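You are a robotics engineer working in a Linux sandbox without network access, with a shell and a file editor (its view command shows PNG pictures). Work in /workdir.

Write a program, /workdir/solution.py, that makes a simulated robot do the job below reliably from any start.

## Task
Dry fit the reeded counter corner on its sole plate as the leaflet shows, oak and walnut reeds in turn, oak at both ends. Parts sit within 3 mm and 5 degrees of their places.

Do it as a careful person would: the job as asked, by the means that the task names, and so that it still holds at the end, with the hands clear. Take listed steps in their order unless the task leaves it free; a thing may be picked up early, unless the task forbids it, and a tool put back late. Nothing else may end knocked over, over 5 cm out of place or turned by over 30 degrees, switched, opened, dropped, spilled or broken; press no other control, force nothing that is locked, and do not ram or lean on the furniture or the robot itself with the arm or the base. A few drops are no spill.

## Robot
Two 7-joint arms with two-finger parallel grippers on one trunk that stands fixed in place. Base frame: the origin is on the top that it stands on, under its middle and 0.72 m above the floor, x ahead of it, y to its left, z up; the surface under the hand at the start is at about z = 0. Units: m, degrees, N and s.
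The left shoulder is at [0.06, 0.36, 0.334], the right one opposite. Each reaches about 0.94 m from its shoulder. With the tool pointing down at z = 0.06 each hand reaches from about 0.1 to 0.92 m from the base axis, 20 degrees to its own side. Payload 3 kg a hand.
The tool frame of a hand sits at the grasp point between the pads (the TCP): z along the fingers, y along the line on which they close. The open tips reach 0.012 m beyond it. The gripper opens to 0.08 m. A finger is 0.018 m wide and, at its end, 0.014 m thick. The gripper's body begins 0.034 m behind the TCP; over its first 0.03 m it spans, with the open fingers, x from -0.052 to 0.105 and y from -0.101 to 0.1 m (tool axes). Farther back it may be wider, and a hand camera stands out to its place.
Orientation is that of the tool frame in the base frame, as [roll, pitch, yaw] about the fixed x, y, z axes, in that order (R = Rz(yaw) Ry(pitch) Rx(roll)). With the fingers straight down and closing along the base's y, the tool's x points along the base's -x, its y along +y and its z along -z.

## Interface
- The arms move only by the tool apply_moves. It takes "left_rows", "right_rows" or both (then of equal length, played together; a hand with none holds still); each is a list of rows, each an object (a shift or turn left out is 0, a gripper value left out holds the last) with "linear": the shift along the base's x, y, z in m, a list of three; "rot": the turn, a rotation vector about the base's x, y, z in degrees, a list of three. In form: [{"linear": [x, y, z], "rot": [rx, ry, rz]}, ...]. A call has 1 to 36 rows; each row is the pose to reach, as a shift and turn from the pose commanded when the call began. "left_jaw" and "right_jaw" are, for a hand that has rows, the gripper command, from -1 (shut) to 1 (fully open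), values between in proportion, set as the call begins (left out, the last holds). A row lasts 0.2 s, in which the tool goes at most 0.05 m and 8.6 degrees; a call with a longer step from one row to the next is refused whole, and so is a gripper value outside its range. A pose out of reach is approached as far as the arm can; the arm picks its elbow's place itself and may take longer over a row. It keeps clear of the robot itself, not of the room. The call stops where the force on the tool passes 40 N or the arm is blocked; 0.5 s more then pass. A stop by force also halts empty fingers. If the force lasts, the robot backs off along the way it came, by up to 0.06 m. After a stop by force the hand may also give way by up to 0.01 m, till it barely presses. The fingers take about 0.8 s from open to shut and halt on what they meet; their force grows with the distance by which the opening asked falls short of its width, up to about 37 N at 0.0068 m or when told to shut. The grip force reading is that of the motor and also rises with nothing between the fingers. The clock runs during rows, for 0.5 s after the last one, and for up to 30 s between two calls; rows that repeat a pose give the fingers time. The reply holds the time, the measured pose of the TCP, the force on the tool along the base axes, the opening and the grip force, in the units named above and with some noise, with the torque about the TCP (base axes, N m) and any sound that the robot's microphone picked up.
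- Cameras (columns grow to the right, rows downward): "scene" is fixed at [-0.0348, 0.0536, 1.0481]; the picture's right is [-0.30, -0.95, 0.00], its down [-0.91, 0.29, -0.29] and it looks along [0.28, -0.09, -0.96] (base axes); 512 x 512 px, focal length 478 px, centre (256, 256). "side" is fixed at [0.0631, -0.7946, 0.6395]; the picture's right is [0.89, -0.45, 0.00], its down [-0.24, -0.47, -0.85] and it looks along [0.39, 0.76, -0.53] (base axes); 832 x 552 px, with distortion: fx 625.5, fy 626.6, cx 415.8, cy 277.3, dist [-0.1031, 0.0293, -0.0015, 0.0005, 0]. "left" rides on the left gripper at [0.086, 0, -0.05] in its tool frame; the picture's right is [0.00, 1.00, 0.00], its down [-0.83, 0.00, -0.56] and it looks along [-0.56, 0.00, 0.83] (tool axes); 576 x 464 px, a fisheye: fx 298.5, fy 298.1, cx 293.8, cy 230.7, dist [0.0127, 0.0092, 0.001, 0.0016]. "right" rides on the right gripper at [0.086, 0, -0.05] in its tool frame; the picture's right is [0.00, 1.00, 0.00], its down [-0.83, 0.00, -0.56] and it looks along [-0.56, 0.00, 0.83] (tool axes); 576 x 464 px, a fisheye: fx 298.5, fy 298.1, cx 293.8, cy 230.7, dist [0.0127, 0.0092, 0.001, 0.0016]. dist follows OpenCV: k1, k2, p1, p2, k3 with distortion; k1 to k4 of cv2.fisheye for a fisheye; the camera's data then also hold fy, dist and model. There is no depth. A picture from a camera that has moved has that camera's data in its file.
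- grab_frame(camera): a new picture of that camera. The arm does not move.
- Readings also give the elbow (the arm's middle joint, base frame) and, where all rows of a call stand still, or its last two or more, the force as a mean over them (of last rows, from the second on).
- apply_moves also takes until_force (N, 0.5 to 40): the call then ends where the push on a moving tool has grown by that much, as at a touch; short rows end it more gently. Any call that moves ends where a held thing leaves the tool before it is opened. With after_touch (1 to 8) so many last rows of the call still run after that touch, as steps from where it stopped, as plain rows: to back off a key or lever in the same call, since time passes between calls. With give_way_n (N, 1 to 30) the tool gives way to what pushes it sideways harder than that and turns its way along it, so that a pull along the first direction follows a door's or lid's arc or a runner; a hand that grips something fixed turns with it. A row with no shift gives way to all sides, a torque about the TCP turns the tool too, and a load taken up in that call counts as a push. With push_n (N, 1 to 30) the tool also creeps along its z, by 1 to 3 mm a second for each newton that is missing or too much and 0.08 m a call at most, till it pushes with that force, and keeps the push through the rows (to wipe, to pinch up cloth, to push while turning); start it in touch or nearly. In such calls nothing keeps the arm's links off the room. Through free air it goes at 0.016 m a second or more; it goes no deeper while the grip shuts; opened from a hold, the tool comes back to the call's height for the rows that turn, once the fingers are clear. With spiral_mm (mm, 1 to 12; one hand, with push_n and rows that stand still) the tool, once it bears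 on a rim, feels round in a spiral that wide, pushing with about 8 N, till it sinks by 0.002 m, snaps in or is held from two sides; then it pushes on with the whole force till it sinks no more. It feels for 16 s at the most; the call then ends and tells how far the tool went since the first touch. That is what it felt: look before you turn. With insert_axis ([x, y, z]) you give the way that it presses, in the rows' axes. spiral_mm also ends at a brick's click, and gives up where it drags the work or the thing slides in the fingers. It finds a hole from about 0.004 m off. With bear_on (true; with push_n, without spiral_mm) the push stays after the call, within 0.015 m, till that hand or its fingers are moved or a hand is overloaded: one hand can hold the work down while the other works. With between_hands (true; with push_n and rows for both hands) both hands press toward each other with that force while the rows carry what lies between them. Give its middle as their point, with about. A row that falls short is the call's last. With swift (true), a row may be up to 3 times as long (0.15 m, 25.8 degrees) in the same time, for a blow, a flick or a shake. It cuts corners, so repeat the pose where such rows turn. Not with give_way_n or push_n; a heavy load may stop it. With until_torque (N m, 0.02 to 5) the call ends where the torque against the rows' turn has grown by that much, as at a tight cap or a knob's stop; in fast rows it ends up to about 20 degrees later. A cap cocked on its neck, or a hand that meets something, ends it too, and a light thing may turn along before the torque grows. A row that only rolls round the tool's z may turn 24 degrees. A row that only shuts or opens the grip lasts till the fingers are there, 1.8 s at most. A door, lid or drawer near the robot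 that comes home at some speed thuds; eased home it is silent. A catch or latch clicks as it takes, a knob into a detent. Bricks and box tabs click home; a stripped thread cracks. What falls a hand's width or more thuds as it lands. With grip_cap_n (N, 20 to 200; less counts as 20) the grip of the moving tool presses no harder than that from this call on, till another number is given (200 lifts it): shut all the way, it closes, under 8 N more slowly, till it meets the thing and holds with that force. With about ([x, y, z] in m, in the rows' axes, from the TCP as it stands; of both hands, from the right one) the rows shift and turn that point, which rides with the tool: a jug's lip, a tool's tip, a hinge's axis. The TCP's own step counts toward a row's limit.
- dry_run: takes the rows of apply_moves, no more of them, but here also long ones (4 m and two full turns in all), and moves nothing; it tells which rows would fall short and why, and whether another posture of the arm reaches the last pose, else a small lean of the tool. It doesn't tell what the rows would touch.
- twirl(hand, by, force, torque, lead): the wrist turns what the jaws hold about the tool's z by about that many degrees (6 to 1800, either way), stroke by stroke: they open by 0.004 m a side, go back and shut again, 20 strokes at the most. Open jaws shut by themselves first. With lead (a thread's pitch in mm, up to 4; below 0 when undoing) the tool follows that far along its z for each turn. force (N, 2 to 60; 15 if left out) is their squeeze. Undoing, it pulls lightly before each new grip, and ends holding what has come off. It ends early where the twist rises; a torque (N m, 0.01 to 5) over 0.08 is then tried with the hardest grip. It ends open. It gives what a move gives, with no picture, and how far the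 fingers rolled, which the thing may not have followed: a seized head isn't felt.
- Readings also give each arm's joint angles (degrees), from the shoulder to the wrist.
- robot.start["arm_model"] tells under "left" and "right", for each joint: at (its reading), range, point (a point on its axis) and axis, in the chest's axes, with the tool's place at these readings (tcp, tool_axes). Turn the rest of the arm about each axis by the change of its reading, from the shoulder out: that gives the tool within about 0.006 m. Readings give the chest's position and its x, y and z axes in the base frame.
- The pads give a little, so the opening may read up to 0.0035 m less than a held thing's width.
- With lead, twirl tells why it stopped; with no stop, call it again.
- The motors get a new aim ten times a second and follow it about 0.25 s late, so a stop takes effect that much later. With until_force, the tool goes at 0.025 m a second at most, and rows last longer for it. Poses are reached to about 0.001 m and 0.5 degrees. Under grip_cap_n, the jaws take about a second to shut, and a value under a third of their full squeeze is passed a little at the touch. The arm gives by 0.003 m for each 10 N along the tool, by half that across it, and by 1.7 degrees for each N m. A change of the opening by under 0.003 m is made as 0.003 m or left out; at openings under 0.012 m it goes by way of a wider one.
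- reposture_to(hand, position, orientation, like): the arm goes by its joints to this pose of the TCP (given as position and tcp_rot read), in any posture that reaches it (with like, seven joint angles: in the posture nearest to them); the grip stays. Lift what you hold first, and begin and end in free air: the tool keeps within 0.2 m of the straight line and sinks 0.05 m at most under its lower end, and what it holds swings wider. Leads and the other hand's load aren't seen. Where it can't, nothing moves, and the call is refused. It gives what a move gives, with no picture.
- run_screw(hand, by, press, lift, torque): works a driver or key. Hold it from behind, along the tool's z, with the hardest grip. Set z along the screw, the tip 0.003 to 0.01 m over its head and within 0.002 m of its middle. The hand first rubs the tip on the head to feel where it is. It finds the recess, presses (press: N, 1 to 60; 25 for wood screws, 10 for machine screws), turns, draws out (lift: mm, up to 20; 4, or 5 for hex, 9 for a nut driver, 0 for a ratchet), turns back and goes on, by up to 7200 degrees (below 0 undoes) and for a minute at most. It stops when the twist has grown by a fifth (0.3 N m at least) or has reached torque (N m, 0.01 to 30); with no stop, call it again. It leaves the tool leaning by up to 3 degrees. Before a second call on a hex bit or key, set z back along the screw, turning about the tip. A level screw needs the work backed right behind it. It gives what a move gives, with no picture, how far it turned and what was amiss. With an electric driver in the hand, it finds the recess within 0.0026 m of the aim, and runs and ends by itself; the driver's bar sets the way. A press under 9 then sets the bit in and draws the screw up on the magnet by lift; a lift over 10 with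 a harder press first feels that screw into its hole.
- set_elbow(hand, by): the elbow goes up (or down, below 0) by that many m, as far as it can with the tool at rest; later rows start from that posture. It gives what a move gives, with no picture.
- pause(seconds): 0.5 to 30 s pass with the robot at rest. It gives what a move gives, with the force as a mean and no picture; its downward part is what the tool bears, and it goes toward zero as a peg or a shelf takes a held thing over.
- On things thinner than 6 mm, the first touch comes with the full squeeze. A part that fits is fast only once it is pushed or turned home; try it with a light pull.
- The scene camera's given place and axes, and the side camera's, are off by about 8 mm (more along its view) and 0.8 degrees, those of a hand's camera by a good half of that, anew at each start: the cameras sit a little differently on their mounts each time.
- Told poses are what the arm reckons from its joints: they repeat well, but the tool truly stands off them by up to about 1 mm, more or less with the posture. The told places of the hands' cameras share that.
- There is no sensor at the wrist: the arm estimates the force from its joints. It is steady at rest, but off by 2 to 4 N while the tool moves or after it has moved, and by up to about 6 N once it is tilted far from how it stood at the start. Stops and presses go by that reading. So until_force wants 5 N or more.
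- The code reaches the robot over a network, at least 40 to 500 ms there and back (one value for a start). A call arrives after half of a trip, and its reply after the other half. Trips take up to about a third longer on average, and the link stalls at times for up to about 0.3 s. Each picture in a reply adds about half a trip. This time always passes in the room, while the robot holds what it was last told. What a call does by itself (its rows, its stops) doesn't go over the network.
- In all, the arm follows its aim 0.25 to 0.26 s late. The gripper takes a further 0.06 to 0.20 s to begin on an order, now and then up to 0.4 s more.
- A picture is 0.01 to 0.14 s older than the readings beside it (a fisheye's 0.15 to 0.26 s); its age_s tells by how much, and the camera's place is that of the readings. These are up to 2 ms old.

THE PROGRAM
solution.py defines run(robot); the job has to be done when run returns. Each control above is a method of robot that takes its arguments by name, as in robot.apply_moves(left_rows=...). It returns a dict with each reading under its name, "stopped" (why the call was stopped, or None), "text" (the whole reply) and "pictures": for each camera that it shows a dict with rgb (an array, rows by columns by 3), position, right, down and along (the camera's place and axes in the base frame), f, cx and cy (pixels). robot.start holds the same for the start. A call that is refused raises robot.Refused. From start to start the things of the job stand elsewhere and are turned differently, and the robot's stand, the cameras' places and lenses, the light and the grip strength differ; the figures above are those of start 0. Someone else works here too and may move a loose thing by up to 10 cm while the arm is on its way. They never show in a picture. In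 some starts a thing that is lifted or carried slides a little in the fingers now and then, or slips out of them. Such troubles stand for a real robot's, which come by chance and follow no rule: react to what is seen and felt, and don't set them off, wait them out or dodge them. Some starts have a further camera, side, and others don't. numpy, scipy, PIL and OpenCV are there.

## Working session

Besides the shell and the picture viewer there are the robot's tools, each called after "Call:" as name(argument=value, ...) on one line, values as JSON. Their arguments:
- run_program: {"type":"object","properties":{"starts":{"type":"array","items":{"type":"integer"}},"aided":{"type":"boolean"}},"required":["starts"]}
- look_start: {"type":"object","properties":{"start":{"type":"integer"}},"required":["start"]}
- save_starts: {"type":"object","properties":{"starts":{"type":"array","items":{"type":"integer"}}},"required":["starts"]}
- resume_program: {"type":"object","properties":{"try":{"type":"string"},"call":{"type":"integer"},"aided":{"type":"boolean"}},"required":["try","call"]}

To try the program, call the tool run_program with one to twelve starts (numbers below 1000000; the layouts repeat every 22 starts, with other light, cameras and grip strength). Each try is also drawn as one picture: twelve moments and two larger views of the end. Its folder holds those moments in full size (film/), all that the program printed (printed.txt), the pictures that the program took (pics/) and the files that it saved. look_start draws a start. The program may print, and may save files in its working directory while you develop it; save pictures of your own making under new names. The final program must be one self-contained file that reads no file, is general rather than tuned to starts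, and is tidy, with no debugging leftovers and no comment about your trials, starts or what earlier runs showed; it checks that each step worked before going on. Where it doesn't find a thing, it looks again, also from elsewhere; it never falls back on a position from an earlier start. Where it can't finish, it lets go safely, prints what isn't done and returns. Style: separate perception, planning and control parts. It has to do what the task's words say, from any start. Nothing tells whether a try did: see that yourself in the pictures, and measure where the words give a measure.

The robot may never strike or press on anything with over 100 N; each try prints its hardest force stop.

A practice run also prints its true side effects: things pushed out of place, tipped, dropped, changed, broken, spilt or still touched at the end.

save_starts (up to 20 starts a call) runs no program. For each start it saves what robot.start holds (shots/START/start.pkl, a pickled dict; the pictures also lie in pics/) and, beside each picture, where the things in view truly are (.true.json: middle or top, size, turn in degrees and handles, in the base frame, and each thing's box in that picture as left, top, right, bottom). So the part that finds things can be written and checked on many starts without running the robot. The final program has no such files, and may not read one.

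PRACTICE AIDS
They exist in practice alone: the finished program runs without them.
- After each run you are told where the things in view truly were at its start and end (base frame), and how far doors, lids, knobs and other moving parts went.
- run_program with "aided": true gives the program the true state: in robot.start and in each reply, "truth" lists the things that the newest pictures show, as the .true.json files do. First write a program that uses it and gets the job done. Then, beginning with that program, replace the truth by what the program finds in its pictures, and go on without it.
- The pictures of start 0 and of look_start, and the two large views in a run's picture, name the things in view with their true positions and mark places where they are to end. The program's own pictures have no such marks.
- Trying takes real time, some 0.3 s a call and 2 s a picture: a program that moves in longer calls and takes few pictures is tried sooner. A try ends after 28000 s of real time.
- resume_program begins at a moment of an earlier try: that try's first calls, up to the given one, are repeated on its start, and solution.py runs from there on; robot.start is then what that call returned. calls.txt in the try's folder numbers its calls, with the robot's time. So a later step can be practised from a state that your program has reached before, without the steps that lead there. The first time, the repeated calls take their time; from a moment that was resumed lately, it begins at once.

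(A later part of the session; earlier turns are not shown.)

```bash
cd /workdir && (timeout 560 python3 t27.py dowel 70 11 > o1.txt 2>&1 &) ; (timeout 560 python3 t27.py reed 70 12 > o2.txt 2>&1 &) ; for s in 53 62; do echo == $s; grep '^\[' runs/025_start$s/log.txt | grep -B7 -A5 -E "MISHAP" | cut -c1-150 | head -60; done
```

```text
== 53
[69 574s] RECOUNT 251s lacking {}
[69 579s] PLAN 4s right stud [428.92 -24.04  51.  ] -> slot0 cost 0.0/0.0/0.0 lean 0 open 38
[73 619s]    _spot stud v18 [-0.14  0.1  -0.   -0.    0.   -0.23] sup 0.86 n 94
[76 626s]    _spot stud v19 [ 0.11 -0.02  0.   -0.    0.    0.  ] sup 0.87 n 226
[78 632s]    move right F [-0.1 -2.6 -1. ] w 37.6 z 79.4 stop: None 
[80 641s]    move right F [ 0.5 -1.9 -0.5] w 0.0 z 230.1 stop: stopped in row 9 (right hand): the held thing left the tool; the commanded pose is now 
[80 641s] MISHAP the stud slipped out of the right hand [ 0.43 -0.02  0.2 ]
[93 694s] RECOUNT 5s lacking {}
[93 697s] PLAN 3s left stud [515.42   7.03   9.  ] -> [ 200.   -110.07    9.  ] cost 3.2/0.0/0.0 lean 15 open 60
[97 723s]    _spot stud v24 [-0.41  0.05 -0.   -0.   -0.   -0.21] sup 0.96 n 137
[100 734s]    _spot stud v25 [ 0.27  0.31  0.    0.   -0.   -0.03] sup 0.94 n 296
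[102 739s]    move left F [-1.4 -2.3 -0.3] w 60.1 z 15.7 stop: None 
--
[186 1073s] PLAN 2s left stud [ 580.53 -175.17    9.  ] -> [480.    29.93  51.  ] cost 6.0/0.0/0.0 lean 0 open 41
[189 1089s]    _spot stud v40 [-1.08 -0.55 -0.   -0.   -0.   -0.66] sup 0.97 n 134
[192 1098s]    _spot stud v41 [-0.07  0.17  0.    0.   -0.   -0.02] sup 0.94 n 289
[194 1103s]    move left F [-0.2 -1.5  1.3] w 42.5 z 13.6 stop: None 
[201 1136s]   load v42 [-0.88  0.03 -0.66  0.03  0.91 -0.09] sup 0.98 n 10
[202 1144s]    move left F [ 0.9 -5.5 -0.3] w 21.3 z 96.8 stop: None 
[206 1156s]    _check stud v43 [0. 0. 0. 0. 0. 0.] sup 0.00 n 0
[207 1160s] MISHAP the stud does not seem to sit right [0.48 0.03 0.05]
[222 1213s] RECOUNT 4s lacking {}
[222 1214s] PLAN 0s left stud [480.67  28.07  51.  ] -> slot2 cost 0.0/0.0/0.3 lean 0 open 38
[226 1230s]    _spot stud v48 [ 0.04 -0.15 -0.   -0.    0.   -0.17] sup 0.87 n 93
[229 1240s]    _spot stud v49 [-1.09 -0.12  0.    0.   -0.   -0.15] sup 0.87 n 227
[231 1246s]    move left F [-1.1 -1.4  1.1] w 38.1 z 80.1 stop: None 
--
[479 2178s]    move left F [-1.7  0.1  0.4] w 20.9 z 197.2 stop: None 
[480 2189s]    move left F [-1.2 -1.6  0.6] w 20.9 z 124.9 stop: None 
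[484 2200s] PLAN 1s right dowel [413.12  90.85  14.  ] -> slot14 cost 0.0/0.0/0.3 lean 0 open 32
[490 2217s]    _spot dowel v84 [-0.34  0.09 -0.    0.    0.    0.  ] sup 1.00 n 30
[493 2224s]    _spot dowel v85 [-0.12 -0.08  0.    0.    0.    0.  ] sup 1.00 n 101
[495 2228s]    move right F [ 2.1 -2.1  0.3] w 32.6 z 22.4 stop: None 
[498 2240s]     reposture_to stop: stopped (right hand): the held thing left the tool; the commanded pose is now the measured one
[498 2240s] MISHAP the dowel slipped out of the right hand [0.4  0.1  0.16]
[498 2240s]   SWING failed [ 66.  10.  -3. 132.   1.  38.  57.] [ 53.  16.   0. 123.  -0.  41. -64.]
[511 2293s] RECOUNT 2s lacking {}
[511 2294s] PLAN 1s right dowel [405.81  73.53   6.65] -> slot14 cost 3.5/0.0/0.6 lean 14 open 20
[516 2312s]    _spot dowel v90 [ 0.13 -0.21  0.    0.    0.   -0.03] sup 1.00 n 47
[519 2320s]    _spot dowel v91 [-0.02 -0.24 -0.   -0.   -0.   -0.16] sup 0.99 n 106
== 62
[85 683s]    _check dowel v21 [-1.15 -0.32 -0.    0.    0.    0.  ] sup 1.00 n 32
[85 694s] PLAN 10s right cap [ 216.59 -317.81   11.  ] -> push [ 57. 100.   0.] cost 0.0/0.0/0.0 lean 49 open 0
[90 715s]    _spot cap v22 [ 0.84 -0.33 -0.   -0.    0.    0.27] sup 0.92 n 192
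[93 722s]    _spot cap v23 [ 0.81  0.39  0.    0.   -0.   -0.29] sup 0.94 n 321
[95 727s]    move right F [-2.3  1.6  1. ] w 0.0 z 17.0 stop: None 
[96 738s]    move right F [-2.1 -0.6  1.3] w 0.0 z 17.2 stop: None 
[101 753s]    _spot cap v24 [-3.52 -4.26  0.    0.    0.   -0.28] sup 0.10 n 198
[101 753s] MISHAP the cap is not where it was [ 0.22 -0.23  0.01]
[114 807s] RECOUNT 2s lacking {}
[114 811s] PLAN 4s left cap [ 206.46 -246.09   11.  ] -> [ 256.37 -322.6    11.  ] cost 7.7/0.0/0.0 lean 0 open 63
[118 829s]    _spot cap v29 [-0.04 -0.08  0.   -0.    0.    0.25] sup 0.95 n 200
[121 839s]    _spot cap v30 [-0.1   0.07 -0.   -0.    0.    0.03] sup 0.94 n 382
[123 847s]    move left F [ 1.8 -0.5  1. ] w 63.0 z 15.2 stop: None 
--
[134 909s]    move left F [ 0.8 -0.1 -1.6] w 58.2 z 16.1 stop: stopped in row 14 (left hand): the force on the tool changed by as much as was asked; t
[138 921s]    _check cap v33 [-0.61 -0.15 -0.   -0.   -0.    0.47] sup 0.91 n 215
[138 922s] PLAN 1s right stud [359.56 -52.79  10.22] -> slot0 cost 2.8/0.0/0.0 lean 45 open 48
[144 940s]    _spot stud v34 [-0.19  0.77 -0.   -0.    0.    0.46] sup 0.99 n 132
[147 950s]    _spot stud v35 [ 0.01  0.13 -0.    0.    0.   -0.09] sup 0.99 n 272
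[149 954s]    move right F [-0.1 -1.2  2.3] w 49.8 z 18.1 stop: None 
[151 962s]    move right F [-0.9 -0.6  1.2] w 0.0 z 134.2 stop: stopped in row 6 (right hand): the held thing left the tool; the commanded pose is now
[151 962s] MISHAP the stud slipped out of the right hand [ 0.36 -0.05  0.13]
[165 1019s] RECOUNT 5s lacking {}
[165 1019s] PLAN 0s right stud [351.97 -52.03  11.26] -> slot1 cost 3.1/0.0/0.0 lean 30 open 48
[170 1043s]    _spot stud v40 [-0.04  0.53 -0.   -0.    0.   -0.07] sup 0.99 n 137
[173 1054s]    _spot stud v41 [-0.22  0.06 -1.41 -0.1   0.11  0.05] sup 1.00 n 276
[175 1059s]    move right F [0.4 0.6 1.6] w 46.9 z 17.9 stop: None 
--
[417 1935s]    move left F [-0.4  0.9 -0.2] w 21.1 z 197.9 stop: None 
[418 1944s]    move left F [-0.2  0.8  0.8] w 21.1 z 125.2 stop: None 
[422 1956s] PLAN 0s left walnut reed [470.24 205.16  58.5 ] -> slot11 cost 0.0/0.0/0.5 lean 0 open 41
[426 1970s]    _spot walnut reed v79 [0.34 0.2  0.   0.   0.   0.  ] sup 0.96 n 46
[429 1980s]    _spot walnut reed v80 [ 0.22 -0.23  0.    0.    0.    0.  ] sup 0.91 n 137
[431 1985s]    move left F [-0.3  1.6  0.2] w 41.8 z 99.2 stop: None 
[433 1991s]    move left F [ 1.1  0.9 -0.3] w 0.0 z 172.2 stop: stopped in row 5 (left hand): the held thing left the tool; the commanded pose is now 
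[433 1991s] MISHAP the walnut reed slipped out of the left hand [0.47 0.21 0.13]
[445 2030s] RECOUNT 2s lacking {}
[445 2030s] PLAN 0s left walnut reed [470.75 206.01  58.5 ] -> slot11 cost 0.0/0.0/0.5 lean 0 open 41
[449 2045s]    _spot walnut reed v85 [ 0.06 -0.41 -0.    0.    0.    0.  ] sup 0.97 n 46
[452 2050s]    _spot walnut reed v86 [ 0.49 -0.1   0.    0.    0.    0.  ] sup 0.98 n 137
[454 2055s]    move left F [0.1 0.2 0.7] w 41.3 z 99.2 stop: None 
```

```bash
cd /workdir && cat src/00_geometry.py | sed -n 1,140p; cat src/10_models.py
```

```text
"""Dry fit the reeded counter corner on its sole plate.

The leaflet's order is kept: four studs, the top rib, five oak reeds, four
walnut reeds, three dowels, the cap.

The file has five parts: geometry, the models of the things and of the robot,
perception, planning and control. The job at the end ties them together.
Lengths are in metres; a pose is a 4 x 4 matrix in the base frame.
"""
import heapq
import itertools
from dataclasses import dataclass, replace
from functools import lru_cache, partial

import cv2
import numpy as np
from scipy.ndimage import gaussian_filter1d, maximum_filter
from scipy.spatial.transform import Rotation

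# =============================================================================
# Geometry
# =============================================================================

MM = 0.001
EYE = np.eye(4)
UP = np.array([0.0, 0.0, 1.0])


def pose(position, rotation=None):
    out = np.eye(4)
    out[:3, 3] = position
    if rotation is not None:
        out[:3, :3] = rotation
    return out


def shift(x=0.0, y=0.0, z=0.0):
    return pose((x, y, z))


def turn(axis, degrees):
    """A turn about "x", "y" or "z"."""
    a, b = {"x": (1, 2), "y": (2, 0), "z": (0, 1)}[axis]
    out = np.eye(4)
    out[a, a] = out[b, b] = np.cos(np.radians(degrees))
    out[b, a] = np.sin(np.radians(degrees))
    out[a, b] = -out[b, a]
    return out


def twist(step):
    """The pose given by a shift (first three) and a rotation vector (last three)."""
    return pose(step[:3], Rotation.from_rotvec(step[3:]).as_matrix())


def untwist(frame):
    return np.r_[frame[:3, 3], Rotation.from_matrix(frame[:3, :3]).as_rotvec()]


def inverse(frame):
    return pose(-frame[:3, :3].T @ frame[:3, 3], frame[:3, :3].T)


def carry(frame, points):
    return np.asarray(points) @ frame[:3, :3].T + frame[:3, 3]


def raised(frame, height):
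    return shift(z=height) @ frame


def difference(start, end):
    """The shift and rotation vector, in base axes, that lead from one pose to another."""
    spin = cv2.Rodrigues(end[:3, :3] @ start[:3, :3].T)[0][:, 0]
    return np.r_[end[:3, 3] - start[:3, 3], spin]


def between(start, end, share):
    """The pose that lies a share of the way from one pose to another."""
    step = share * difference(start, end)
    return pose(start[:3, 3] + step[:3], Rotation.from_rotvec(step[3:]).as_matrix() @ start[:3, :3])


def tipped(frame, centre, start, end):
    """A pose after the least turn about a centre that takes one direction to another."""
    spin = Rotation.align_vectors([end], [start])[0].as_matrix()
    return pose(centre, spin) @ pose(-centre) @ frame


def heading(frame, column=0):
    return np.degrees(np.arctan2(frame[1, column], frame[0, column]))


def lean_of(frame):
    """Degrees between a pose's z axis and the vertical, either way up."""
    return np.degrees(np.arccos(min(1.0, abs(frame[2, 2]))))


def dot(a, b):
    return np.einsum("...i,...i->...", a, b)


def cross(a, b):
    after, last = [1, 2, 0], [2, 0, 1]
    return a[..., after] * b[..., last] - a[..., last] * b[..., after]


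def length(vectors):
    return np.sqrt(dot(vectors, vectors))


def unit(vectors):
    return vectors / (length(vectors)[..., None] + 1e-12)


def times(matrices, vectors):
    return (matrices @ np.asarray(vectors)[..., None])[..., 0]


def ramp(values, low, high):
    return np.clip((values - low) / (high - low), 0.0, 1.0)


def first(options):
    """The first option that is neither None nor empty."""
    return next(filter(None, options), None)


class Boxes:
    """A set of oriented boxes: a pose and three half sizes each."""

    CORNERS = np.array(list(itertools.product((-1.0, 1.0), repeat=3)))

    def __init__(self, frames=(), halves=()):
        self.frames = np.asarray(frames, float).reshape(-1, 4, 4)
        self.halves = np.asarray(halves, float).reshape(-1, 3)

    @classmethod
    def spanning(cls, *spans):
        """Boxes from (x0, x1, y0, y1, z0, z1) in millimetres."""
# =============================================================================
# Models of the things
# =============================================================================

ARC_INNER, ARC_OUTER, ARC_HALF_ANGLE = 135 * MM, 193 * MM, 45.0
STUD_RADIUS, STUD_ANGLES = 152 * MM, (-36.0, -12.0, 12.0, 36.0)
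REED_RADIUS, REED_ANGLES = 177.5 * MM, tuple(9.75 * k for k in range(-4, 5))
DOWEL_RADIUS, DOWEL_ANGLES = 152 * MM, (-24.0, 0.0, 24.0)
PLATE_HEIGHT, RIB_HEIGHT, CAP_HEIGHT = 24 * MM, 18 * MM, 22 * MM
STUD_LENGTH, STUD_WIDTH, STUD_THICKNESS = 102 * MM, 40 * MM, 18 * MM
TENON_LENGTH, TENON_WIDTH = 16 * MM, 22 * MM
REED_LENGTH, REED_WIDTH, REED_DEPTH, REED_BORE = 105 * MM, 21.6 * MM, 18 * MM, 22.8 * MM
DOWEL_LENGTH, DOWEL_WIDTH, DOWEL_DEPTH = 28 * MM, 12 * MM, 12 * MM
PLAY = 0.4 * MM
RACK_HEIGHT, RACK_FLOOR = 26 * MM, 6 * MM
LEAFLET_WIDTH, LEAFLET_LENGTH, LEAFLET_LEAN = 0.422, 0.303, 28.7


@dataclass(eq=False)
class Shape:
    """What a kind of thing looks like and what room it takes.

    `edges` has a row for each sample of an edge: its place, its direction and
    the normals of the two faces that meet there. `rims` marks the samples on
    the border of a top face, which show even where they are no outline.
    `skin` are points that show its material, the first of them its anchor;
    `halo` are points close by that do not. A `bright` thing is lighter than
    whatever borders on it.
    """
    name: str
    material: str
    edges: np.ndarray
    rims: np.ndarray
    boxes: Boxes
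    skin: np.ndarray
    halo: np.ndarray
    spacing: float
    bright: bool = False
    round: bool = False
    size: tuple = (0.0, 0.0, 0.0)


def on_arc(radius, angle, height=0.0):
    """A pose on an arc about the origin, with x along the arc and y toward its centre."""
    return turn("z", angle) @ shift(radius, 0, height) @ turn("z", 90)


def rectangle(width, depth):
    return np.array([[1, 1], [-1, 1], [-1, -1], [1, -1]]) * (width / 2, depth / 2)


def circle(diameter, count=32):
    angles = np.arange(count) * 2 * np.pi / count
    return np.c_[np.cos(angles), np.sin(angles)] * diameter / 2


def sample_edge(start, end, face_a, face_b, spacing):
    count = max(1, round(length(end - start) / spacing))
    return [(start + (end - start) * (k + 0.5) / count, unit(end - start), face_a, face_b) for k in range(count)]


def loft_edges(rings, spacing):
    """The edges of a convex solid given by (polygon, height) rings from its foot to its top."""
    rings = np.array([np.c_[polygon, np.full(len(polygon), z)] for polygon, z in rings])
    after = np.roll(rings, -1, 1)
    walls = unit(cross(after[:-1] - rings[:-1], rings[1:] - rings[:-1]))
    faces = np.concatenate([np.broadcast_to(-UP, walls[:1].shape), walls, np.broadcast_to(UP, walls[:1].shape)])
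    edges = []
    for i, j in np.ndindex(rings.shape[:2]):
        edges += sample_edge(rings[i, j], after[i, j], faces[i + 1, j], faces[i, j], spacing)
        if i < len(walls) and length(rings[i + 1, j] - rings[i, j]) > spacing:
            edges += sample_edge(rings[i, j], rings[i + 1, j], walls[i, j], walls[i, j - 1], spacing)
    return np.array(edges)


def chamfered(section, height, chamfer):
    """Rings of a bar with chamfered ends; section(less) is its polygon, narrower by `less`."""
    end, half = section(2 * chamfer), height / 2
    return [(end, -half), (section(0), chamfer - half), (section(0), half - chamfer), (end, half)]


def lattice(xs, ys, zs):
    return np.array(list(itertools.product(xs, ys, zs)), float)


def bar_points(width, thickness, height):
    """Skin and halo of a bar that lies along z about the origin."""
    across = (0.0, -0.35 * width, 0.35 * width) if width > thickness else (0.0,)
    skin = lattice(across, [0], np.array([0, -1, 1, -2, 2, -3, 3]) * (height / 2 - 6 * MM) / 3)
    stations, out = np.array([-0.25, 0, 0.25]) * height, np.array([-1, 1])
    halo = np.concatenate([lattice(out * (width / 2 + 6 * MM), [0], stations),
                           lattice([0], out * (thickness / 2 + 6 * MM), stations),
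                           lattice([0, 0], [0], out * (height / 2 + 8 * MM))])
    return skin, halo


def rod_shape(name, material, width, height, chamfer):
    spacing = width / 10
    edges = loft_edges(chamfered(lambda less: circle(width - less), height, chamfer), spacing)
    boxes = Boxes([turn("z", a) for a in (0, 60, 120)], [(0.49 * width, 0.26 * width, height / 2)] * 3)
    return Shape(name, material, edges, np.zeros(len(edges), bool), boxes, *bar_points(width, width, height),
                 spacing, round=True, size=(width, width, height))


def stud_shape():
    spacing, half = 2 * MM, STUD_LENGTH / 2 - TENON_LENGTH
    size = (STUD_WIDTH, STUD_THICKNESS, STUD_LENGTH)
    boxes = Boxes([EYE, EYE], [(STUD_WIDTH / 2, STUD_THICKNESS / 2, half),
                               (TENON_WIDTH / 2, STUD_THICKNESS / 2, STUD_LENGTH / 2)])
    body = loft_edges([(rectangle(STUD_WIDTH, STUD_THICKNESS), z) for z in (-half, half)], spacing)
    tenons = loft_edges(chamfered(lambda less: rectangle(TENON_WIDTH - less, STUD_THICKNESS - less),
                                  STUD_LENGTH, 1.5 * MM), spacing)
    edges = np.concatenate([body[np.abs(body[:, 0, 0]) > TENON_WIDTH / 2], tenons[np.abs(tenons[:, 0, 2]) > half]])
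    skin, halo = bar_points(*size)
    return Shape("stud", "plywood", edges, np.zeros(len(edges), bool), boxes, skin[boxes.distances(skin).min(1) == 0],
                 halo, spacing, size=size)


def arc_outline(inner=ARC_INNER, outer=ARC_OUTER, half_angle=ARC_HALF_ANGLE):
    angles = np.radians(np.linspace(-half_angle, half_angle, 61))
    ring = np.c_[np.cos(angles), np.sin(angles)]
    return np.concatenate([ring * outer, ring[::-1] * inner])


def arc_holes(with_dowels):
    holes = [(on_arc(REED_RADIUS, a), circle(REED_BORE, 24)) for a in REED_ANGLES]
    holes += [(on_arc(STUD_RADIUS, a), rectangle(TENON_WIDTH + 2 * PLAY, STUD_THICKNESS + 2 * PLAY))
              for a in STUD_ANGLES]
    if with_dowels:
        holes += [(on_arc(DOWEL_RADIUS, a), circle(DOWEL_WIDTH + 2 * PLAY, 16)) for a in DOWEL_ANGLES]
    return [polygon @ frame[:2, :2].T + frame[:2, 3] for frame, polygon in holes]


def arc_shape(name, material, height, holes=()):
    """A quarter ring; its origin is the ring's centre, level with its underside."""
    spacing, edges = 3 * MM, []
    for polygon in [arc_outline()] + [hole[::-1] for hole in holes]:
        corners = np.c_[polygon, np.full(len(polygon), height)]
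        for start, end in zip(corners, np.roll(corners, -1, 0)):
            edges += sample_edge(start, end, UP, unit(cross(end - start, UP)), spacing)
    middle, width = (ARC_INNER + ARC_OUTER) / 2, ARC_OUTER - ARC_INNER
    angles = np.linspace(-40.5, 40.5, 10)
    boxes = Boxes([on_arc(middle, a, height / 2) for a in angles], [(14 * MM, width / 2, height / 2)] * len(angles))

    def spots(radii, angles):
        return np.array([on_arc(r * MM, a, height)[:3, 3] for r in radii for a in angles])

    skin = spots((142, 161), (6, -6, -18, 18, -30, 30, -43, 43))
    halo = np.r_[spots((126, 202), np.linspace(-42, 42, 8)), spots((145, 164, 183), (-48.5, 48.5))]
    return Shape(name, material, np.array(edges), np.ones(len(edges), bool), boxes, skin, halo, spacing,
                 bright=bool(holes), size=(width, width, height))


def face_points(width, depth, height, border):
    """Skin and halo of a level rectangle about the z axis."""
    steps, out = np.array([0, -0.5, 0.5, -1, 1]), np.array([-1, 1])
    skin = lattice(steps * (width / 2 - border), steps * (depth / 2 - border), [height])
    halo = np.r_[lattice(out * (width / 2 + border), steps * 0.4 * depth, [height]),
                 lattice(steps * 0.4 * width, out * (depth / 2 + border), [height])]
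    return skin, halo


def block_shape(name, material, width, depth, height):
    spacing = 5 * MM
    edges = loft_edges([(rectangle(width, depth), z) for z in (0, height)], spacing)
    return Shape(name, material, edges, edges[:, 2, 2] > 0.99,
                 Boxes(shift(z=height / 2), (width / 2, depth / 2, height / 2)),
                 *face_points(width, depth, height, 9 * MM), spacing, size=(width, depth, height))


def leaflet_shape():
    """A board that leans back, toward its x, from the middle of its foot."""
    board = turn("y", LEAFLET_LEAN - 90) @ shift(LEAFLET_LENGTH / 2, 0, -2 * MM)
    flat = block_shape("leaflet", "paper", LEAFLET_LENGTH, LEAFLET_WIDTH, 2 * MM)
    edges = flat.edges[flat.rims] @ board[:3, :3].T
    edges[:, 0] += board[:3, 3]
    skin, halo = (carry(board, points) for points in face_points(LEAFLET_LENGTH, LEAFLET_WIDTH, 2 * MM, 14 * MM))
    across = np.linspace(-0.45, 0.45, 12) * LEAFLET_WIDTH
    skin = np.r_[lattice([8 * MM], across, [10 * MM]), skin]
    halo = np.r_[lattice([-10 * MM], across, [8 * MM]), halo[halo[:, 2] > 0]]
    return Shape("leaflet", "paper", edges, np.ones(len(edges), bool), flat.boxes.placed(board), skin, halo,
                 flat.spacing, bright=True, size=flat.size)


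PLATE = arc_shape("sole plate", "plywood", PLATE_HEIGHT, arc_holes(False))
RIB = arc_shape("top rib", "plywood", RIB_HEIGHT, arc_holes(True))
CAP = arc_shape("cap", "oak board", CAP_HEIGHT)
STUD = stud_shape()
OAK_REED = rod_shape("oak reed", "oak", REED_WIDTH, REED_LENGTH, 2.0 * MM)
WALNUT_REED = rod_shape("walnut reed", "walnut", REED_WIDTH, REED_LENGTH, 2.0 * MM)
DOWEL = rod_shape("dowel", "beech", DOWEL_WIDTH, DOWEL_LENGTH, 1.5 * MM)
RACK = block_shape("rack", "fibreboard", 0.270, 0.110, RACK_HEIGHT)
CARTON = block_shape("carton", "card", 0.230, 0.140, 0.070)
LEAFLET = leaflet_shape()
ARCS, REEDS = (PLATE, RIB, CAP), (OAK_REED, WALNUT_REED)
BARS = (STUD, DOWEL) + REEDS
LOOSE = (RIB, CAP) + BARS
BRACKETS = Boxes([on_arc(ARC_INNER - out * MM, a, up * MM) for out, up in ((12, 3), (1.5, 10)) for a in (-27, 27)],
                 np.repeat([(10, 13, 3), (10, 1.5, 10)], 2, 0) * MM)
STOCK = {LEAFLET: 1, CARTON: 2, RACK: 2, RIB: 1, CAP: 1, OAK_REED: 5, WALNUT_REED: 4, STUD: 4, DOWEL: 3}


@dataclass(eq=False)
class Slot:
    """A part's place, in the sole plate's frame.

    The part begins to go in at `entry` above its place and may be let go at `drop` above it.
    `guide` is the arc whose holes show the way.
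    """
    shape: Shape
    place: np.ndarray
    entry: float
    drop: float
    guide: Shape


def leaflet_steps():
    rib_foot = PLATE_HEIGHT + STUD_LENGTH - 2 * TENON_LENGTH
    rib_top, reed_foot = rib_foot + RIB_HEIGHT, PLATE_HEIGHT - REED_DEPTH
    studs = [Slot(STUD, on_arc(STUD_RADIUS, a, (PLATE_HEIGHT + rib_foot) / 2), TENON_LENGTH, 7 * MM, PLATE)
             for a in sorted(STUD_ANGLES, key=abs, reverse=True)]
    oak, walnut = ([Slot(shape, on_arc(REED_RADIUS, a, reed_foot + REED_LENGTH / 2), rib_top - reed_foot, 50 * MM, RIB)
                    for a in REED_ANGLES[k::2]] for k, shape in enumerate(REEDS))
    dowels = [Slot(DOWEL, on_arc(DOWEL_RADIUS, a, rib_top - DOWEL_DEPTH + DOWEL_LENGTH / 2), DOWEL_DEPTH, 8 * MM, RIB)
              for a in DOWEL_ANGLES]
    return (studs + [Slot(RIB, shift(z=rib_foot), TENON_LENGTH, 5 * MM, PLATE)] + oak + walnut + dowels
            + [Slot(CAP, shift(z=rib_top), DOWEL_LENGTH - DOWEL_DEPTH, 5 * MM, RIB)])


SLOTS = leaflet_steps()


@dataclass(eq=False)
class Thing:
    """A thing at a pose, and the slot that it has been fitted to, if any."""
    shape: Shape
    pose: np.ndarray
    slot: Slot = None

    @property
    def boxes(self):
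        return self.shape.boxes.placed(self.pose)

    @property
    def middle(self):
        return self.boxes.centres.mean(0)

    @property
    def lying(self):
        return self.shape in BARS and lean_of(self.pose) > 20

    def at(self, frame):
        return Thing(self.shape, frame)


def boxes_of(things):
    return Boxes.joined(thing.boxes for thing in things)


# =============================================================================
# Model of the robot
# =============================================================================

HANDS = ("left", "right")
JAW_OPEN = 80 * MM
FINGER_TIP = 12 * MM
TOOL_DOWN = turn("y", 180)
REST = np.radians([15, -44, 0, 95, 0, 110, -45])
CAMERA_MOUNT = shift(0.0864, 0, -0.0503) @ turn("y", -34.2) @ turn("z", 90)
CAMERA_POST = Boxes.spanning((-60, 58, -56, 56, 0, 110), (-110, 10, -35, 35, 0, 300), (-150, -20, -45, 45, 0, 1000),
                             (-200, 60, -130, 130, 930, 1200))
SHOULDERS = np.array([[0.06, 0.36], [0.06, -0.36]])
# The arms' round feet and the trunk between them. They overhang the bench, so flat things can lie beneath.
FOOT = Boxes([turn("z", a) for a in range(0, 180, 20)], [(99 * MM, 17.5 * MM, 59 * MM)] * 9)
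TRUNK = (FOOT.placed([shift(x, y, 89 * MM) for x, y in SHOULDERS])
         + Boxes.spanning((-100, 25, -360, 360, 30, 148)))
PALM = Boxes.spanning((-22, 22, -102, 102, -60, -34), (-33, 33, -104, 104, -110, -60),
                      (-53, -30, -18, 18, -88, -44), (70, 107, -18, 18, -88, -44),
                      (20, 80, -10, 10, -100, -66), (-46, 46, -100, 100, -160, -110))


@lru_cache(maxsize=256)
def fingers(opening):
    """Both fingers in the tool frame, each as a pad and two steps of its slanting stem."""
    half = opening / 2 / MM
    return Boxes.spanning(*[(-x, x, side * (half + near), side * (half + far), low, high) for side in (-1, 1)
                            for x, near, far, low, high in ((9, 0, 14, -8, 12), (10, 3, 20, -18, -8),
                                                            (11, 3, 27, -34, -18))])


def skew_of(axis):
    x, y, z = axis
    return np.array([[0, -z, y], [z, 0, -x], [-y, x, 0.0]])


def about(axis, angles):
    skew, angles = skew_of(axis), np.asarray(angles)[..., None, None]
    return np.eye(3) + np.sin(angles) * skew + (1 - np.cos(angles)) * (skew @ skew)


def angle_about(axis, start, end):
    return np.arctan2(dot(cross(start, end), axis), dot(start, end) - dot(start, axis) * dot(end, axis))


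def two_turns(outer, inner, start, end, branch):
    """The angles about two crossing axes that take one vector to another, inner turn first."""
    cosine, normal = outer @ inner, cross(outer, inner)
    a = (cosine * dot(start, inner) - dot(end, outer)) / (cosine ** 2 - 1)
    b = (cosine * dot(end, outer) - dot(start, inner)) / (cosine ** 2 - 1)
    c = branch * np.sqrt((dot(start, start) - a * a - b * b - 2 * a * b * cosine) / (normal @ normal))
    midway = a[..., None] * outer + b[..., None] * inner + c[..., None] * normal
    return angle_about(outer, midway, end), angle_about(inner, start, midway)


class ArmModel:
    """Kinematics of one arm, and balls that stand for its links. Joint angles are in radians."""

    def __init__(self, start, hand):
        model = start["arm_model"][hand]
        chest = pose(start["chest position"], np.array(start["chest axes"]).T)
        self.side = 1.0 if hand == "left" else -1.0
        self.zero, self.limits = np.radians(model["at"]), np.radians(model["range"])
        self.axes = unit(np.array(model["axis"]) @ chest[:3, :3].T)
        self.points = carry(chest, model["point"])
        self.tool = chest @ pose(model["tcp"], Rotation.from_matrix(np.array(model["tool_axes"]).T).as_matrix())
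        self.shoulder = self.points[1]
        self.screws = np.zeros((7, 4, 4))
        self.screws[:, :3, :3] = [skew_of(axis) for axis in self.axes]
        self.screws[:, :3, 3] = cross(self.points, self.axes)
        self.ball_links, self.ball_centres, self.ball_radii = map(np.array, zip(*self._balls()))
        links = self.ball_links
        self.ball_pairs = np.nonzero((links[:, None] >= 5) & (links[:, None] - links[None] >= 4))

    def _balls(self):
        shoulder, elbow, wrist = self.points[[1, 3, 5]]
        upper = unit(self.points[2] - shoulder)
        fore = self.axes[4] * np.sign(self.axes[4] @ (wrist - elbow))
        inward = -self.side * self.axes[5]
        balls = [(0, shoulder - UP * d, 0.068) for d in (0.0, 0.06, 0.12, 0.18, 0.24, 0.30)]
        balls += [(0, shoulder - (0.07, 0, 0.30), 0.085)]
        balls += [(1, shoulder + self.axes[1] * d, 0.062) for d in (-0.06, 0.06)]
        balls += [(2, shoulder + upper * d, 0.062) for d in (0.07, 0.14, 0.21)]
        balls += [(3, elbow + self.axes[3] * d, 0.062) for d in (-0.05, 0.05)]
        balls += [(4, wrist - fore * d, 0.06) for d in (0.32, 0.26, 0.21)]
        balls += [(5, wrist - fore * d + inward * 0.075, 0.04) for d in (0.16, 0.11, 0.055, 0.0)]
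        balls += [(5, wrist + inward * 0.02, 0.055)]
        balls += [(6, carry(self.tool, (0, 0, -z)), 0.048) for z in (0.14, 0.19, 0.24)]
        balls += [(7, carry(self.tool, (0, y, -0.07)), 0.038) for y in (-0.07, -0.035, 0, 0.035, 0.07)]
        balls += [(7, carry(self.tool, (0.088, 0, -0.066)), 0.025)]
        balls += [(7, carry(self.tool, (0, y, -0.01)), 0.022) for y in (-0.045, 0.045)]
        return balls

    def _links(self, joints):
        angles = (joints - self.zero)[..., None, None]
        steps = EYE + np.sin(angles) * self.screws + (1 - np.cos(angles)) * (self.screws @ self.screws)
        frames = [np.broadcast_to(EYE, joints.shape[:-1] + (4, 4))]
        for i in range(7):
            frames.append(frames[-1] @ steps[..., i, :, :])
        return np.stack(frames, -3)

    def forward(self, joints):
        return self._links(joints)[..., 7, :, :] @ self.tool

    def balls(self, joints):
        frames = self._links(joints)[..., self.ball_links, :, :]
        return times(frames[..., :3, :3], self.ball_centres) + frames[..., :3, 3]

    def own_gap(self, joints):
        """The least gap between the arm's far and near links."""
        centres, (i, j) = self.balls(joints), self.ball_pairs
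        return (length(centres[..., i, :] - centres[..., j, :]) - self.ball_radii[i] - self.ball_radii[j]).min(-1)

    def margins(self, joints):
        return np.degrees(np.minimum(joints - self.limits[:, 0], self.limits[:, 1] - joints))

    def postures(self, tool, count=80):
        """All postures that reach a tool pose, found by sweeping the last joint."""
        shoulder, elbow, wrist, axes = *self.points[[1, 3, 5]], self.axes
        motion = tool @ inverse(self.tool)
        t7 = np.linspace(*self.limits[6], count) - self.zero[6]
        r7 = about(axes[6], t7)
        seen = times(r7, carry(inverse(motion), shoulder) - self.points[6]) + self.points[6] - wrist
        upper, fore = shoulder - elbow, wrist - elbow
        found = []
        with np.errstate(invalid="ignore"):
            bend = np.arccos((upper @ upper + fore @ fore - dot(seen, seen)) / (2 * length(upper) * length(fore)))
            now = angle_about(axes[3], upper, fore)
            t4 = np.sign(now) * bend - now
            for wrist_branch, shoulder_branch in itertools.product((1, -1), repeat=2):
                t6, t5 = two_turns(axes[5], axes[4], times(about(axes[3], -t4), upper) - fore, seen, wrist_branch)
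                outer = about(axes[3], t4) @ about(axes[4], -t5) @ about(axes[5], -t6) @ r7
                inner = motion[:3, :3] @ np.swapaxes(outer, 1, 2)
                t1, t2 = two_turns(axes[0], axes[1], axes[2], inner @ axes[2], shoulder_branch)
                left = np.swapaxes(about(axes[0], t1) @ about(axes[1], t2), 1, 2) @ inner
                t3 = angle_about(axes[2], axes[3], left @ axes[3])
                found.append(np.c_[t1, t2, t3, t4, -t5, -t6, t7] + self.zero)
            middle = self.limits.mean(1)
            found = (np.concatenate(found) - middle + np.pi) % (2 * np.pi) - np.pi + middle
            return found[self.margins(found).min(1) > 0]

    def follow(self, joints, tools):
        """The postures of least motion along a row of tool poses, or None where it loses them."""
        track = []
        for tool in tools:
            for _ in range(8):
                links = self._links(joints)
                now = links[7] @ self.tool
                error = difference(now, tool)
                if length(error) < 5e-4:
                    break
                axes = times(links[:7, :3, :3], self.axes)
                points = times(links[:7, :3, :3], self.points) + links[:7, :3, 3]
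                jacobian = np.c_[cross(axes, now[:3, 3] - points), axes].T
                joints = joints + jacobian.T @ np.linalg.solve(jacobian @ jacobian.T + 1e-5 * np.eye(6), error)
            else:
                return None
            track.append(joints)
        return np.array(track)
```

```bash
cd /workdir && sleep 420; cut -c1-170 o1.txt; cut -c1-170 o2.txt; awk 'length>120' sol.py | wc -l
```

```text
2 start8 gap 47 r 75 at -18 axis 54 ['lay6', 'slot1'] 8s
6 start0 gap 68 r 89 at 90 axis 54 ['lay4', 'slot1'] 5s
8 start1 gap 300 r 371 at 108 axis 69 ['lay6', 'slot1'] 5s
10 start7 gap 297 r 344 at 109 axis 82 ['lay7', 'slot1'] 15s
12 start11 gap 31 r 231 at 24 axis 90 ['lay10', 'slot1'] 26s
14 start18 gap 9 r 111 at 15 axis 15 ['STUCK', [0.33, -0.03], 'rack', 123, 'grips', 0] 83s
18 start11 gap 14 r 111 at 7 axis 73 ['STUCK', [0.32, 0.04], 'rack', 113, 'grips', 0] 91s
19 start11 gap 10 r 218 at 16 axis 32 ['STUCK', [0.22, -0.01], 'cap', 156, 'grips', 0] 85s
0 start18 gap 2 r 211 at -41 axis 68 ['push1', 'slot2'] 17s
1 start8 gap 43 r 50 at 4 axis 67 ['push0', 'slot1'] 18s
2 start8 gap 225 r 283 at -119 axis 31 ['lay5', 'slot2'] 7s
5 start19 gap 7 r 254 at -17 axis 8 ['park4', 'slot2'] 17s
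6 start19 gap 41 r 260 at -36 axis 66 ['push4', 'slot3'] 14s
7 start7 gap 4 r 130 at -68 axis 69 ['park6', 'slot0'] 5s
11 start18 gap 86 r 257 at -76 axis 19 ['push0', 'push0', 'slot1'] 42s
13 start1 gap 93 r 302 at -30 axis 79 ['STUCK', [0.12, 0.35], 'leaflet', 200, 'grips', 0] 29s
8
```

```bash
cd /workdir && awk 'length>120 {print FILENAME": "FNR": "$0}' src/*.py; cat src/20_perception.py
```

```text
src/30_search.py: 171:     views = [view for view in views if view.sees(skin, blockers).mean() > 0.7 and length(thing.middle - view.eye) < 0.55]
src/30_search.py: 188:     """A part that is in its slot, or else the loose reed whose top shows that its foot has missed the sole plate's hole."""
src/50_transfer.py: 84:             yield Grip(tool, thing.at(inverse(tool) @ flat @ turn("y", 90)), along * DOWEL_LENGTH + across * DOWEL_WIDTH,
src/50_transfer.py: 168:         attitudes = [turn("y", side) @ turn("z", roll) for side in (90, -90) for roll in ((0,) if shape.round else (0, 90))]
src/50_transfer.py: 211:         return np.array([pose(share * self.way) @ tool for share in np.linspace(0, 1, 2 + int(length(self.way) / 0.015))])
src/60_control.py: 80:         return np.abs(self.joints - joints).max() < 0.5 and length((self.tool - self.model.forward(joints))[:3, 3]) < 0.02
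src/60_control.py: 131:             self.reach((raised(self.tool, min(height, 24 * MM)), 0.06), (raised(self.tool, height), 0.15), slack=10 * MM)
src/60_control.py: 366:         sunk = [thing for thing in self.room.things if thing.slot and thing.shape in (STUD,) + REEDS and slot.guide is RIB]
# =============================================================================
# Perception: pictures
# =============================================================================

# Each material's range of hue (degrees), saturation and brightness, in log colour ratios against the bench top.
MATERIALS = {"plywood": ((52, 66), (0.21, 0.49), (-0.7, 1.2)),
             "oak": ((55, 68), (0.45, 0.92), (-1.1, 0.9)),
             "oak board": ((47, 58), (0.40, 0.75), (-1.1, 0.5)),
             "walnut": ((20, 55), (0.25, 0.98), (-3.0, -0.22)),
             "beech": ((49, 62), (0.28, 0.60), (-1.0, 0.8)),
             "fibreboard": ((40, 50), (0.30, 0.56), (-1.1, 0.6)),
             "card": ((47, 59), (0.32, 0.70), (-0.9, 0.7)),
             "paper": ((-200, 200), (-1.0, 0.17), (0.2, 3.0))}


def lookup(image, pixels):
    """Values of an image at a two-dimensional array of sub-pixel places."""
    return cv2.remap(image, pixels.astype(np.float32), None, cv2.INTER_LINEAR, borderMode=cv2.BORDER_REPLICATE)


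class Lens:
    """A hand's fisheye camera, with what has been learnt of how it sits on its mount."""

    def __init__(self, picture):
        self.focal = np.array([picture["f"], picture["fy"]])
        self.centre = np.array([picture["cx"], picture["cy"]])
        self.bending = np.r_[picture["dist"][::-1], 1.0]
        self.size = np.array(picture["rgb"].shape[1::-1])
        self.error = EYE
        self.bench_colour = None
        grid = np.stack(np.meshgrid(*[np.arange(0, n, 2) for n in self.size]), -1)
        self.coarse_rays = self.rays(grid)

    def project(self, points):
        across = length(points[..., :2]) + 1e-12
        angle = np.arctan2(across, points[..., 2])
        scale = angle * np.polyval(self.bending, angle * angle) / across
        return points[..., :2] * scale[..., None] * self.focal + self.centre

    def rays(self, pixels):
        flat = (pixels - self.centre) / self.focal
        angle = bent = length(flat)
        for _ in range(6):
            angle = bent / np.polyval(self.bending, angle * angle)
        return np.concatenate([unit(flat) * np.sin(angle)[..., None], np.cos(angle)[..., None]], -1)

    def covers(self, pixels, border=6):
        inside = np.abs(pixels - (self.size - 1) / 2) < (self.size - 1) / 2 - border
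        return inside[..., 0] & inside[..., 1] & (length(pixels - self.centre) < 1.06 * self.focal[0] - border)


class View:
    """One picture of a hand's camera, with the pose of the tool and the robot's parts at that moment."""

    def __init__(self, picture, lens, opening, links):
        axes = np.array([picture["right"], picture["down"], picture["along"]]).T
        self.told = pose(picture["position"], Rotation.from_matrix(axes).as_matrix())
        self.tool = self.told @ inverse(CAMERA_MOUNT)
        self.lens = lens
        self.robot = (fingers(opening).grown(1 * MM) + PALM[:2]).placed(self.tool) + links
        self.image = cv2.GaussianBlur(picture["rgb"].astype(np.float32), (0, 0), 0.7)
        if lens.bench_colour is None:
            lens.bench_colour = self._bench_colour()

    @property
    def camera(self):
        return self.told @ self.lens.error

    @property
    def eye(self):
        return self.camera[:3, 3]

    def project(self, points):
        return self.lens.project(carry(inverse(self.camera), points))

    def _bench_colour(self):
        """The log colour of the bench top, which is cooler than what stands on it and darker than the leaflet."""
        spots = lattice(np.arange(0.1, 0.6, 0.01), np.arange(-0.4, 0.4, 0.01), [0])
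        colours = np.log(self.colours(spots[self.sees(spots, Boxes())]) + 4)
        warmth = colours[:, 0] - colours[:, 2]
        return np.median(colours[warmth < np.percentile(warmth, 40)], 0)

    def colours(self, points):
        return lookup(self.image, self.project(points)[None])[0] if len(points) else np.zeros((0, 3))

    def likeness(self, material, colours=None):
        """From 0 to 1, how much each pixel, or each of the given colours, looks like a material."""
        logs = np.log((self.image if colours is None else colours) + 4) - self.lens.bench_colour
        red, yellow = np.moveaxis(-np.diff(logs), -1, 0)
        measures = np.degrees(np.arctan2(yellow, red)), np.hypot(red, yellow), logs[..., 1]
        like = 1.0
        for values, (low, high), blur in zip(measures, MATERIALS[material], (2.5, 0.04, 0.1)):
            like = like * ramp(values, low - blur, low + blur) * ramp(-values, -high - blur, -high + blur)
        return like

    def sees(self, points, blockers, slack=1 * MM):
        """Which points lie in the picture with neither the robot nor a blocker in front of them."""
        seen = self.lens.covers(self.project(points))
        rays = points[seen] - self.eye
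        seen[seen] = (self.robot + blockers).hits(self.eye, unit(rays)) > length(rays) - slack
        return seen

    def depths(self, boxes):
        """A half-size picture of the distance to the nearest of the boxes."""
        rays = self.lens.coarse_rays
        return boxes.placed(inverse(self.camera)).hits(np.zeros(3), rays.reshape(-1, 3)).reshape(rays.shape[:2])


# =============================================================================
# Perception: fitting a model's edges to pictures
# =============================================================================

@dataclass
class Trace:
    """Edges found in one view: the model's points, the normals there and the pixels found."""
    view: View
    points: np.ndarray
    normals: np.ndarray
    pixels: np.ndarray
    weights: np.ndarray
    sharp: np.ndarray

    def misses(self, frame):
        """How many pixels each edge lies from the model, and how that changes as the model's point moves."""
        world = carry(frame, self.points)
        along = dot(self.view.project(world[:, None] + np.r_[np.zeros((1, 3)), 1e-5 * np.eye(3)]),
                    self.normals[:, None])
        return world, dot(self.pixels, self.normals) - along[:, 0], (along[:, 1:] - along[:, :1]) / 1e-5


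def visible_edges(view, thing, blockers):
    """Those samples of a thing's edges that a view should show, with the way out of the thing at each."""
    shape = thing.shape
    edges = shape.edges @ thing.pose[:3, :3].T
    edges[:, 0] += thing.pose[:3, 3]
    facing = dot(edges[:, 2:], view.eye - edges[:, :1]) > 0
    outline = facing[:, 0] != facing[:, 1]
    index = np.flatnonzero(np.where(shape.rims, facing[:, 0], outline))
    if shape is STUD:
        blockers = blockers + thing.boxes.grown(-1.6 * MM)
    index = index[view.sees(edges[index, 0], blockers)]
    outward = edges[index, 3] + np.where(shape.rims[index, None], 0.0, edges[index, 2])
    return index, edges[index, 0], edges[index, 1], outward, outline[index]


def trace_edges(view, thing, blockers, doubt):
    """Look for each visible edge of a thing within `doubt` metres of where it should be."""
    shape = thing.shape
    index, world, tangents, outward, outline = visible_edges(view, thing, blockers)
    if len(index) < 8:
        return None
    pixels = view.project(world)
    along = view.project(world + 1e-4 * tangents) - pixels
    weights = np.minimum(1.0, length(along) * shape.spacing / 1e-4 / 2.5)
    along = unit(along)
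    normals = along[:, ::-1] * (1, -1)
    normals *= np.sign(dot(view.project(world + 1e-4 * outward) - pixels, normals))[:, None]

    reach = np.clip(doubt * view.lens.focal[0] / np.median(length(world - view.eye)), 2.0, 16.0)
    steps = np.arange(-np.ceil(reach) - 3, np.ceil(reach) + 3.1, 0.5)
    line = pixels[:, None] + normals[:, None] * steps[:, None]
    colours = sum(lookup(view.image, line + k * along[:, None]) for k in (-1, 0, 1)) / 3
    slopes = 2 * gaussian_filter1d(colours, 1.0, axis=1, order=1) / (colours.mean((1, 2))[:, None, None] + 10)
    inside = np.roll(colours, 4, 1)
    darkening = np.maximum(-slopes[..., :2].mean(-1), 0)
    if shape.bright:
        strength = darkening
    else:
        like = view.likeness(shape.material, inside)
        own = unit((inside * (like[..., None] + 0.01)).sum(1))[:, None]
        shading = dot(slopes, own)
        tinting = length(slopes - shading[..., None] * own)
        strength = np.where(outline[:, None], np.hypot(2.5 * tinting, 0.3 * shading), darkening) * (0.3 + 0.7 * like)

    peaks = (strength >= np.roll(strength, 1, 1)) & (strength > np.roll(strength, -1, 1)) & (np.abs(steps) <= reach)
    best = (peaks * strength * np.exp(-0.5 * (steps / (0.7 * reach)) ** 2)).argmax(1).clip(1, len(steps) - 2)
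    rows = np.arange(len(best))
    before, top, after = (strength[rows, best + k] for k in (-1, 0, 1))
    offsets = steps[best] + 0.25 * np.clip((before - after) / (before - 2 * top + after - 1e-9), -1, 1)
    sharp = ramp(top, 0.025, 0.07) * peaks[rows, best]
    return Trace(view, shape.edges[index, 0], normals, pixels + normals * offsets[:, None], weights, sharp)


def trust(trace, misses, tolerance):
    """Weights that fade out faint edges and strays; neighbouring samples err alike, so each counts little."""
    return trace.weights * trace.sharp / (1 + (misses / tolerance) ** 2) ** 2


def tolerance_of(misses):
    return max(0.7, 2.0 * np.median(np.abs(misses)))


def narrowing(doubt):
    return [doubt, doubt / 1.5, doubt / 2.5, min(doubt / 4, 1.5 * MM), min(doubt / 4, 1 * MM)]


@dataclass
class Fit:
    """A fitted pose, the share of its visible edges that the pictures bear out, and how many those are."""
    pose: np.ndarray
    support: float
    count: float

    def holds(self, support=0.5):
        return self.support > support and self.count > 8


def support_of(traces, frame):
    total = sum(t.weights.sum() for t in traces)
    borne = sum((t.weights * t.sharp * ramp(-np.abs(t.misses(frame)[1]), -1.6, -0.8)).sum() for t in traces)
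    return Fit(frame, borne / max(total, 1e-9), total)


def fit_pose(views, thing, blockers, freedom, doubt, frame=None):
    """Move a thing until its edges lie on those of the views.

    `freedom` tells how far it may be expected to shift (m) and turn (degrees) along and about
    the axes of `frame`, which by default are the base's axes through its middle.
    """
    frame = pose(thing.middle) if frame is None else frame
    stiffness = np.diag(1 / np.maximum(np.r_[freedom[:3], np.radians(freedom[3:])], 1e-7) ** 2)
    start, moved, traces = inverse(frame) @ thing.pose, EYE, []
    for reach in narrowing(doubt):
        now = thing.at(frame @ moved @ start)
        traces = [t for t in (trace_edges(v, now, blockers, reach) for v in views) if t]
        for _ in range(3 if traces else 0):
            matrix, vector = stiffness.copy(), -stiffness @ untwist(moved)
            for trace in traces:
                world, misses, slopes = trace.misses(frame @ moved @ start)
                slopes = slopes @ frame[:3, :3]
                rows = np.c_[slopes, cross(carry(inverse(frame), world), slopes)]
                weighted = rows.T * trust(trace, misses, tolerance_of(misses))
                matrix, vector = matrix + weighted @ rows, vector + weighted @ misses
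            moved = twist(np.linalg.solve(matrix, vector)) @ moved
    fit = support_of(traces, frame @ moved @ start)
    if thing.shape.round:
        unspun = pose(fit.pose[:3, 3], thing.pose[:3, :3])
        fit.pose = tipped(unspun, fit.pose[:3, 3], thing.pose[:3, 2], fit.pose[:3, 2])
    return fit


def resting(distance, degrees):
    """The freedom of a thing that stays flat on what bears it."""
    return (distance, distance, 0, 0, 0, degrees)


def calibrate(views, plate, blockers):
    """Learn how a camera sits on its mount from views of the sole plate, and return the plate's fit."""
    lens = views[0].lens
    stiffness = np.diag(1 / np.r_[[0.008] * 3, np.radians([0.8] * 3), 1.0, 1.0, 1.0] ** 2)
    frame, middle = plate.pose, pose(plate.middle)
    for doubt in (12 * MM, 4 * MM):
        traces = []
        for view in views:
            alone = fit_pose([view], plate.at(frame), blockers, (doubt, doubt, doubt / 2, 0.7, 0.7, 4), doubt)
            if alone.holds(0.7) and alone.count > 120:
                traces.append(trace_edges(view, plate.at(alone.pose), blockers, 1 * MM))
        if len(traces) < 3:
            return Fit(frame, 0.0, 0.0)
        for _ in range(8):
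            matrix, vector = stiffness.copy(), -stiffness @ np.r_[untwist(lens.error), 0, 0, 0]
            tolerance = tolerance_of(np.concatenate([trace.misses(frame)[1] for trace in traces]))
            for trace in traces:
                world, misses, slopes = trace.misses(frame)
                camera = trace.view.camera
                local = slopes @ camera[:3, :3]
                rows = np.c_[-local, -cross(carry(inverse(camera), world), local),
                             slopes[:, :2], cross(world - middle[:3, 3], slopes)[:, 2]]
                weighted = rows.T * trust(trace, misses, tolerance)
                matrix, vector = matrix + weighted @ rows, vector + weighted @ misses
            step = np.linalg.solve(matrix, vector)
            lens.error = lens.error @ twist(step[:6])
            frame = middle @ twist(np.r_[step[6:8], 0, 0, 0, step[8]]) @ inverse(middle) @ frame
    return support_of(traces, frame)
```

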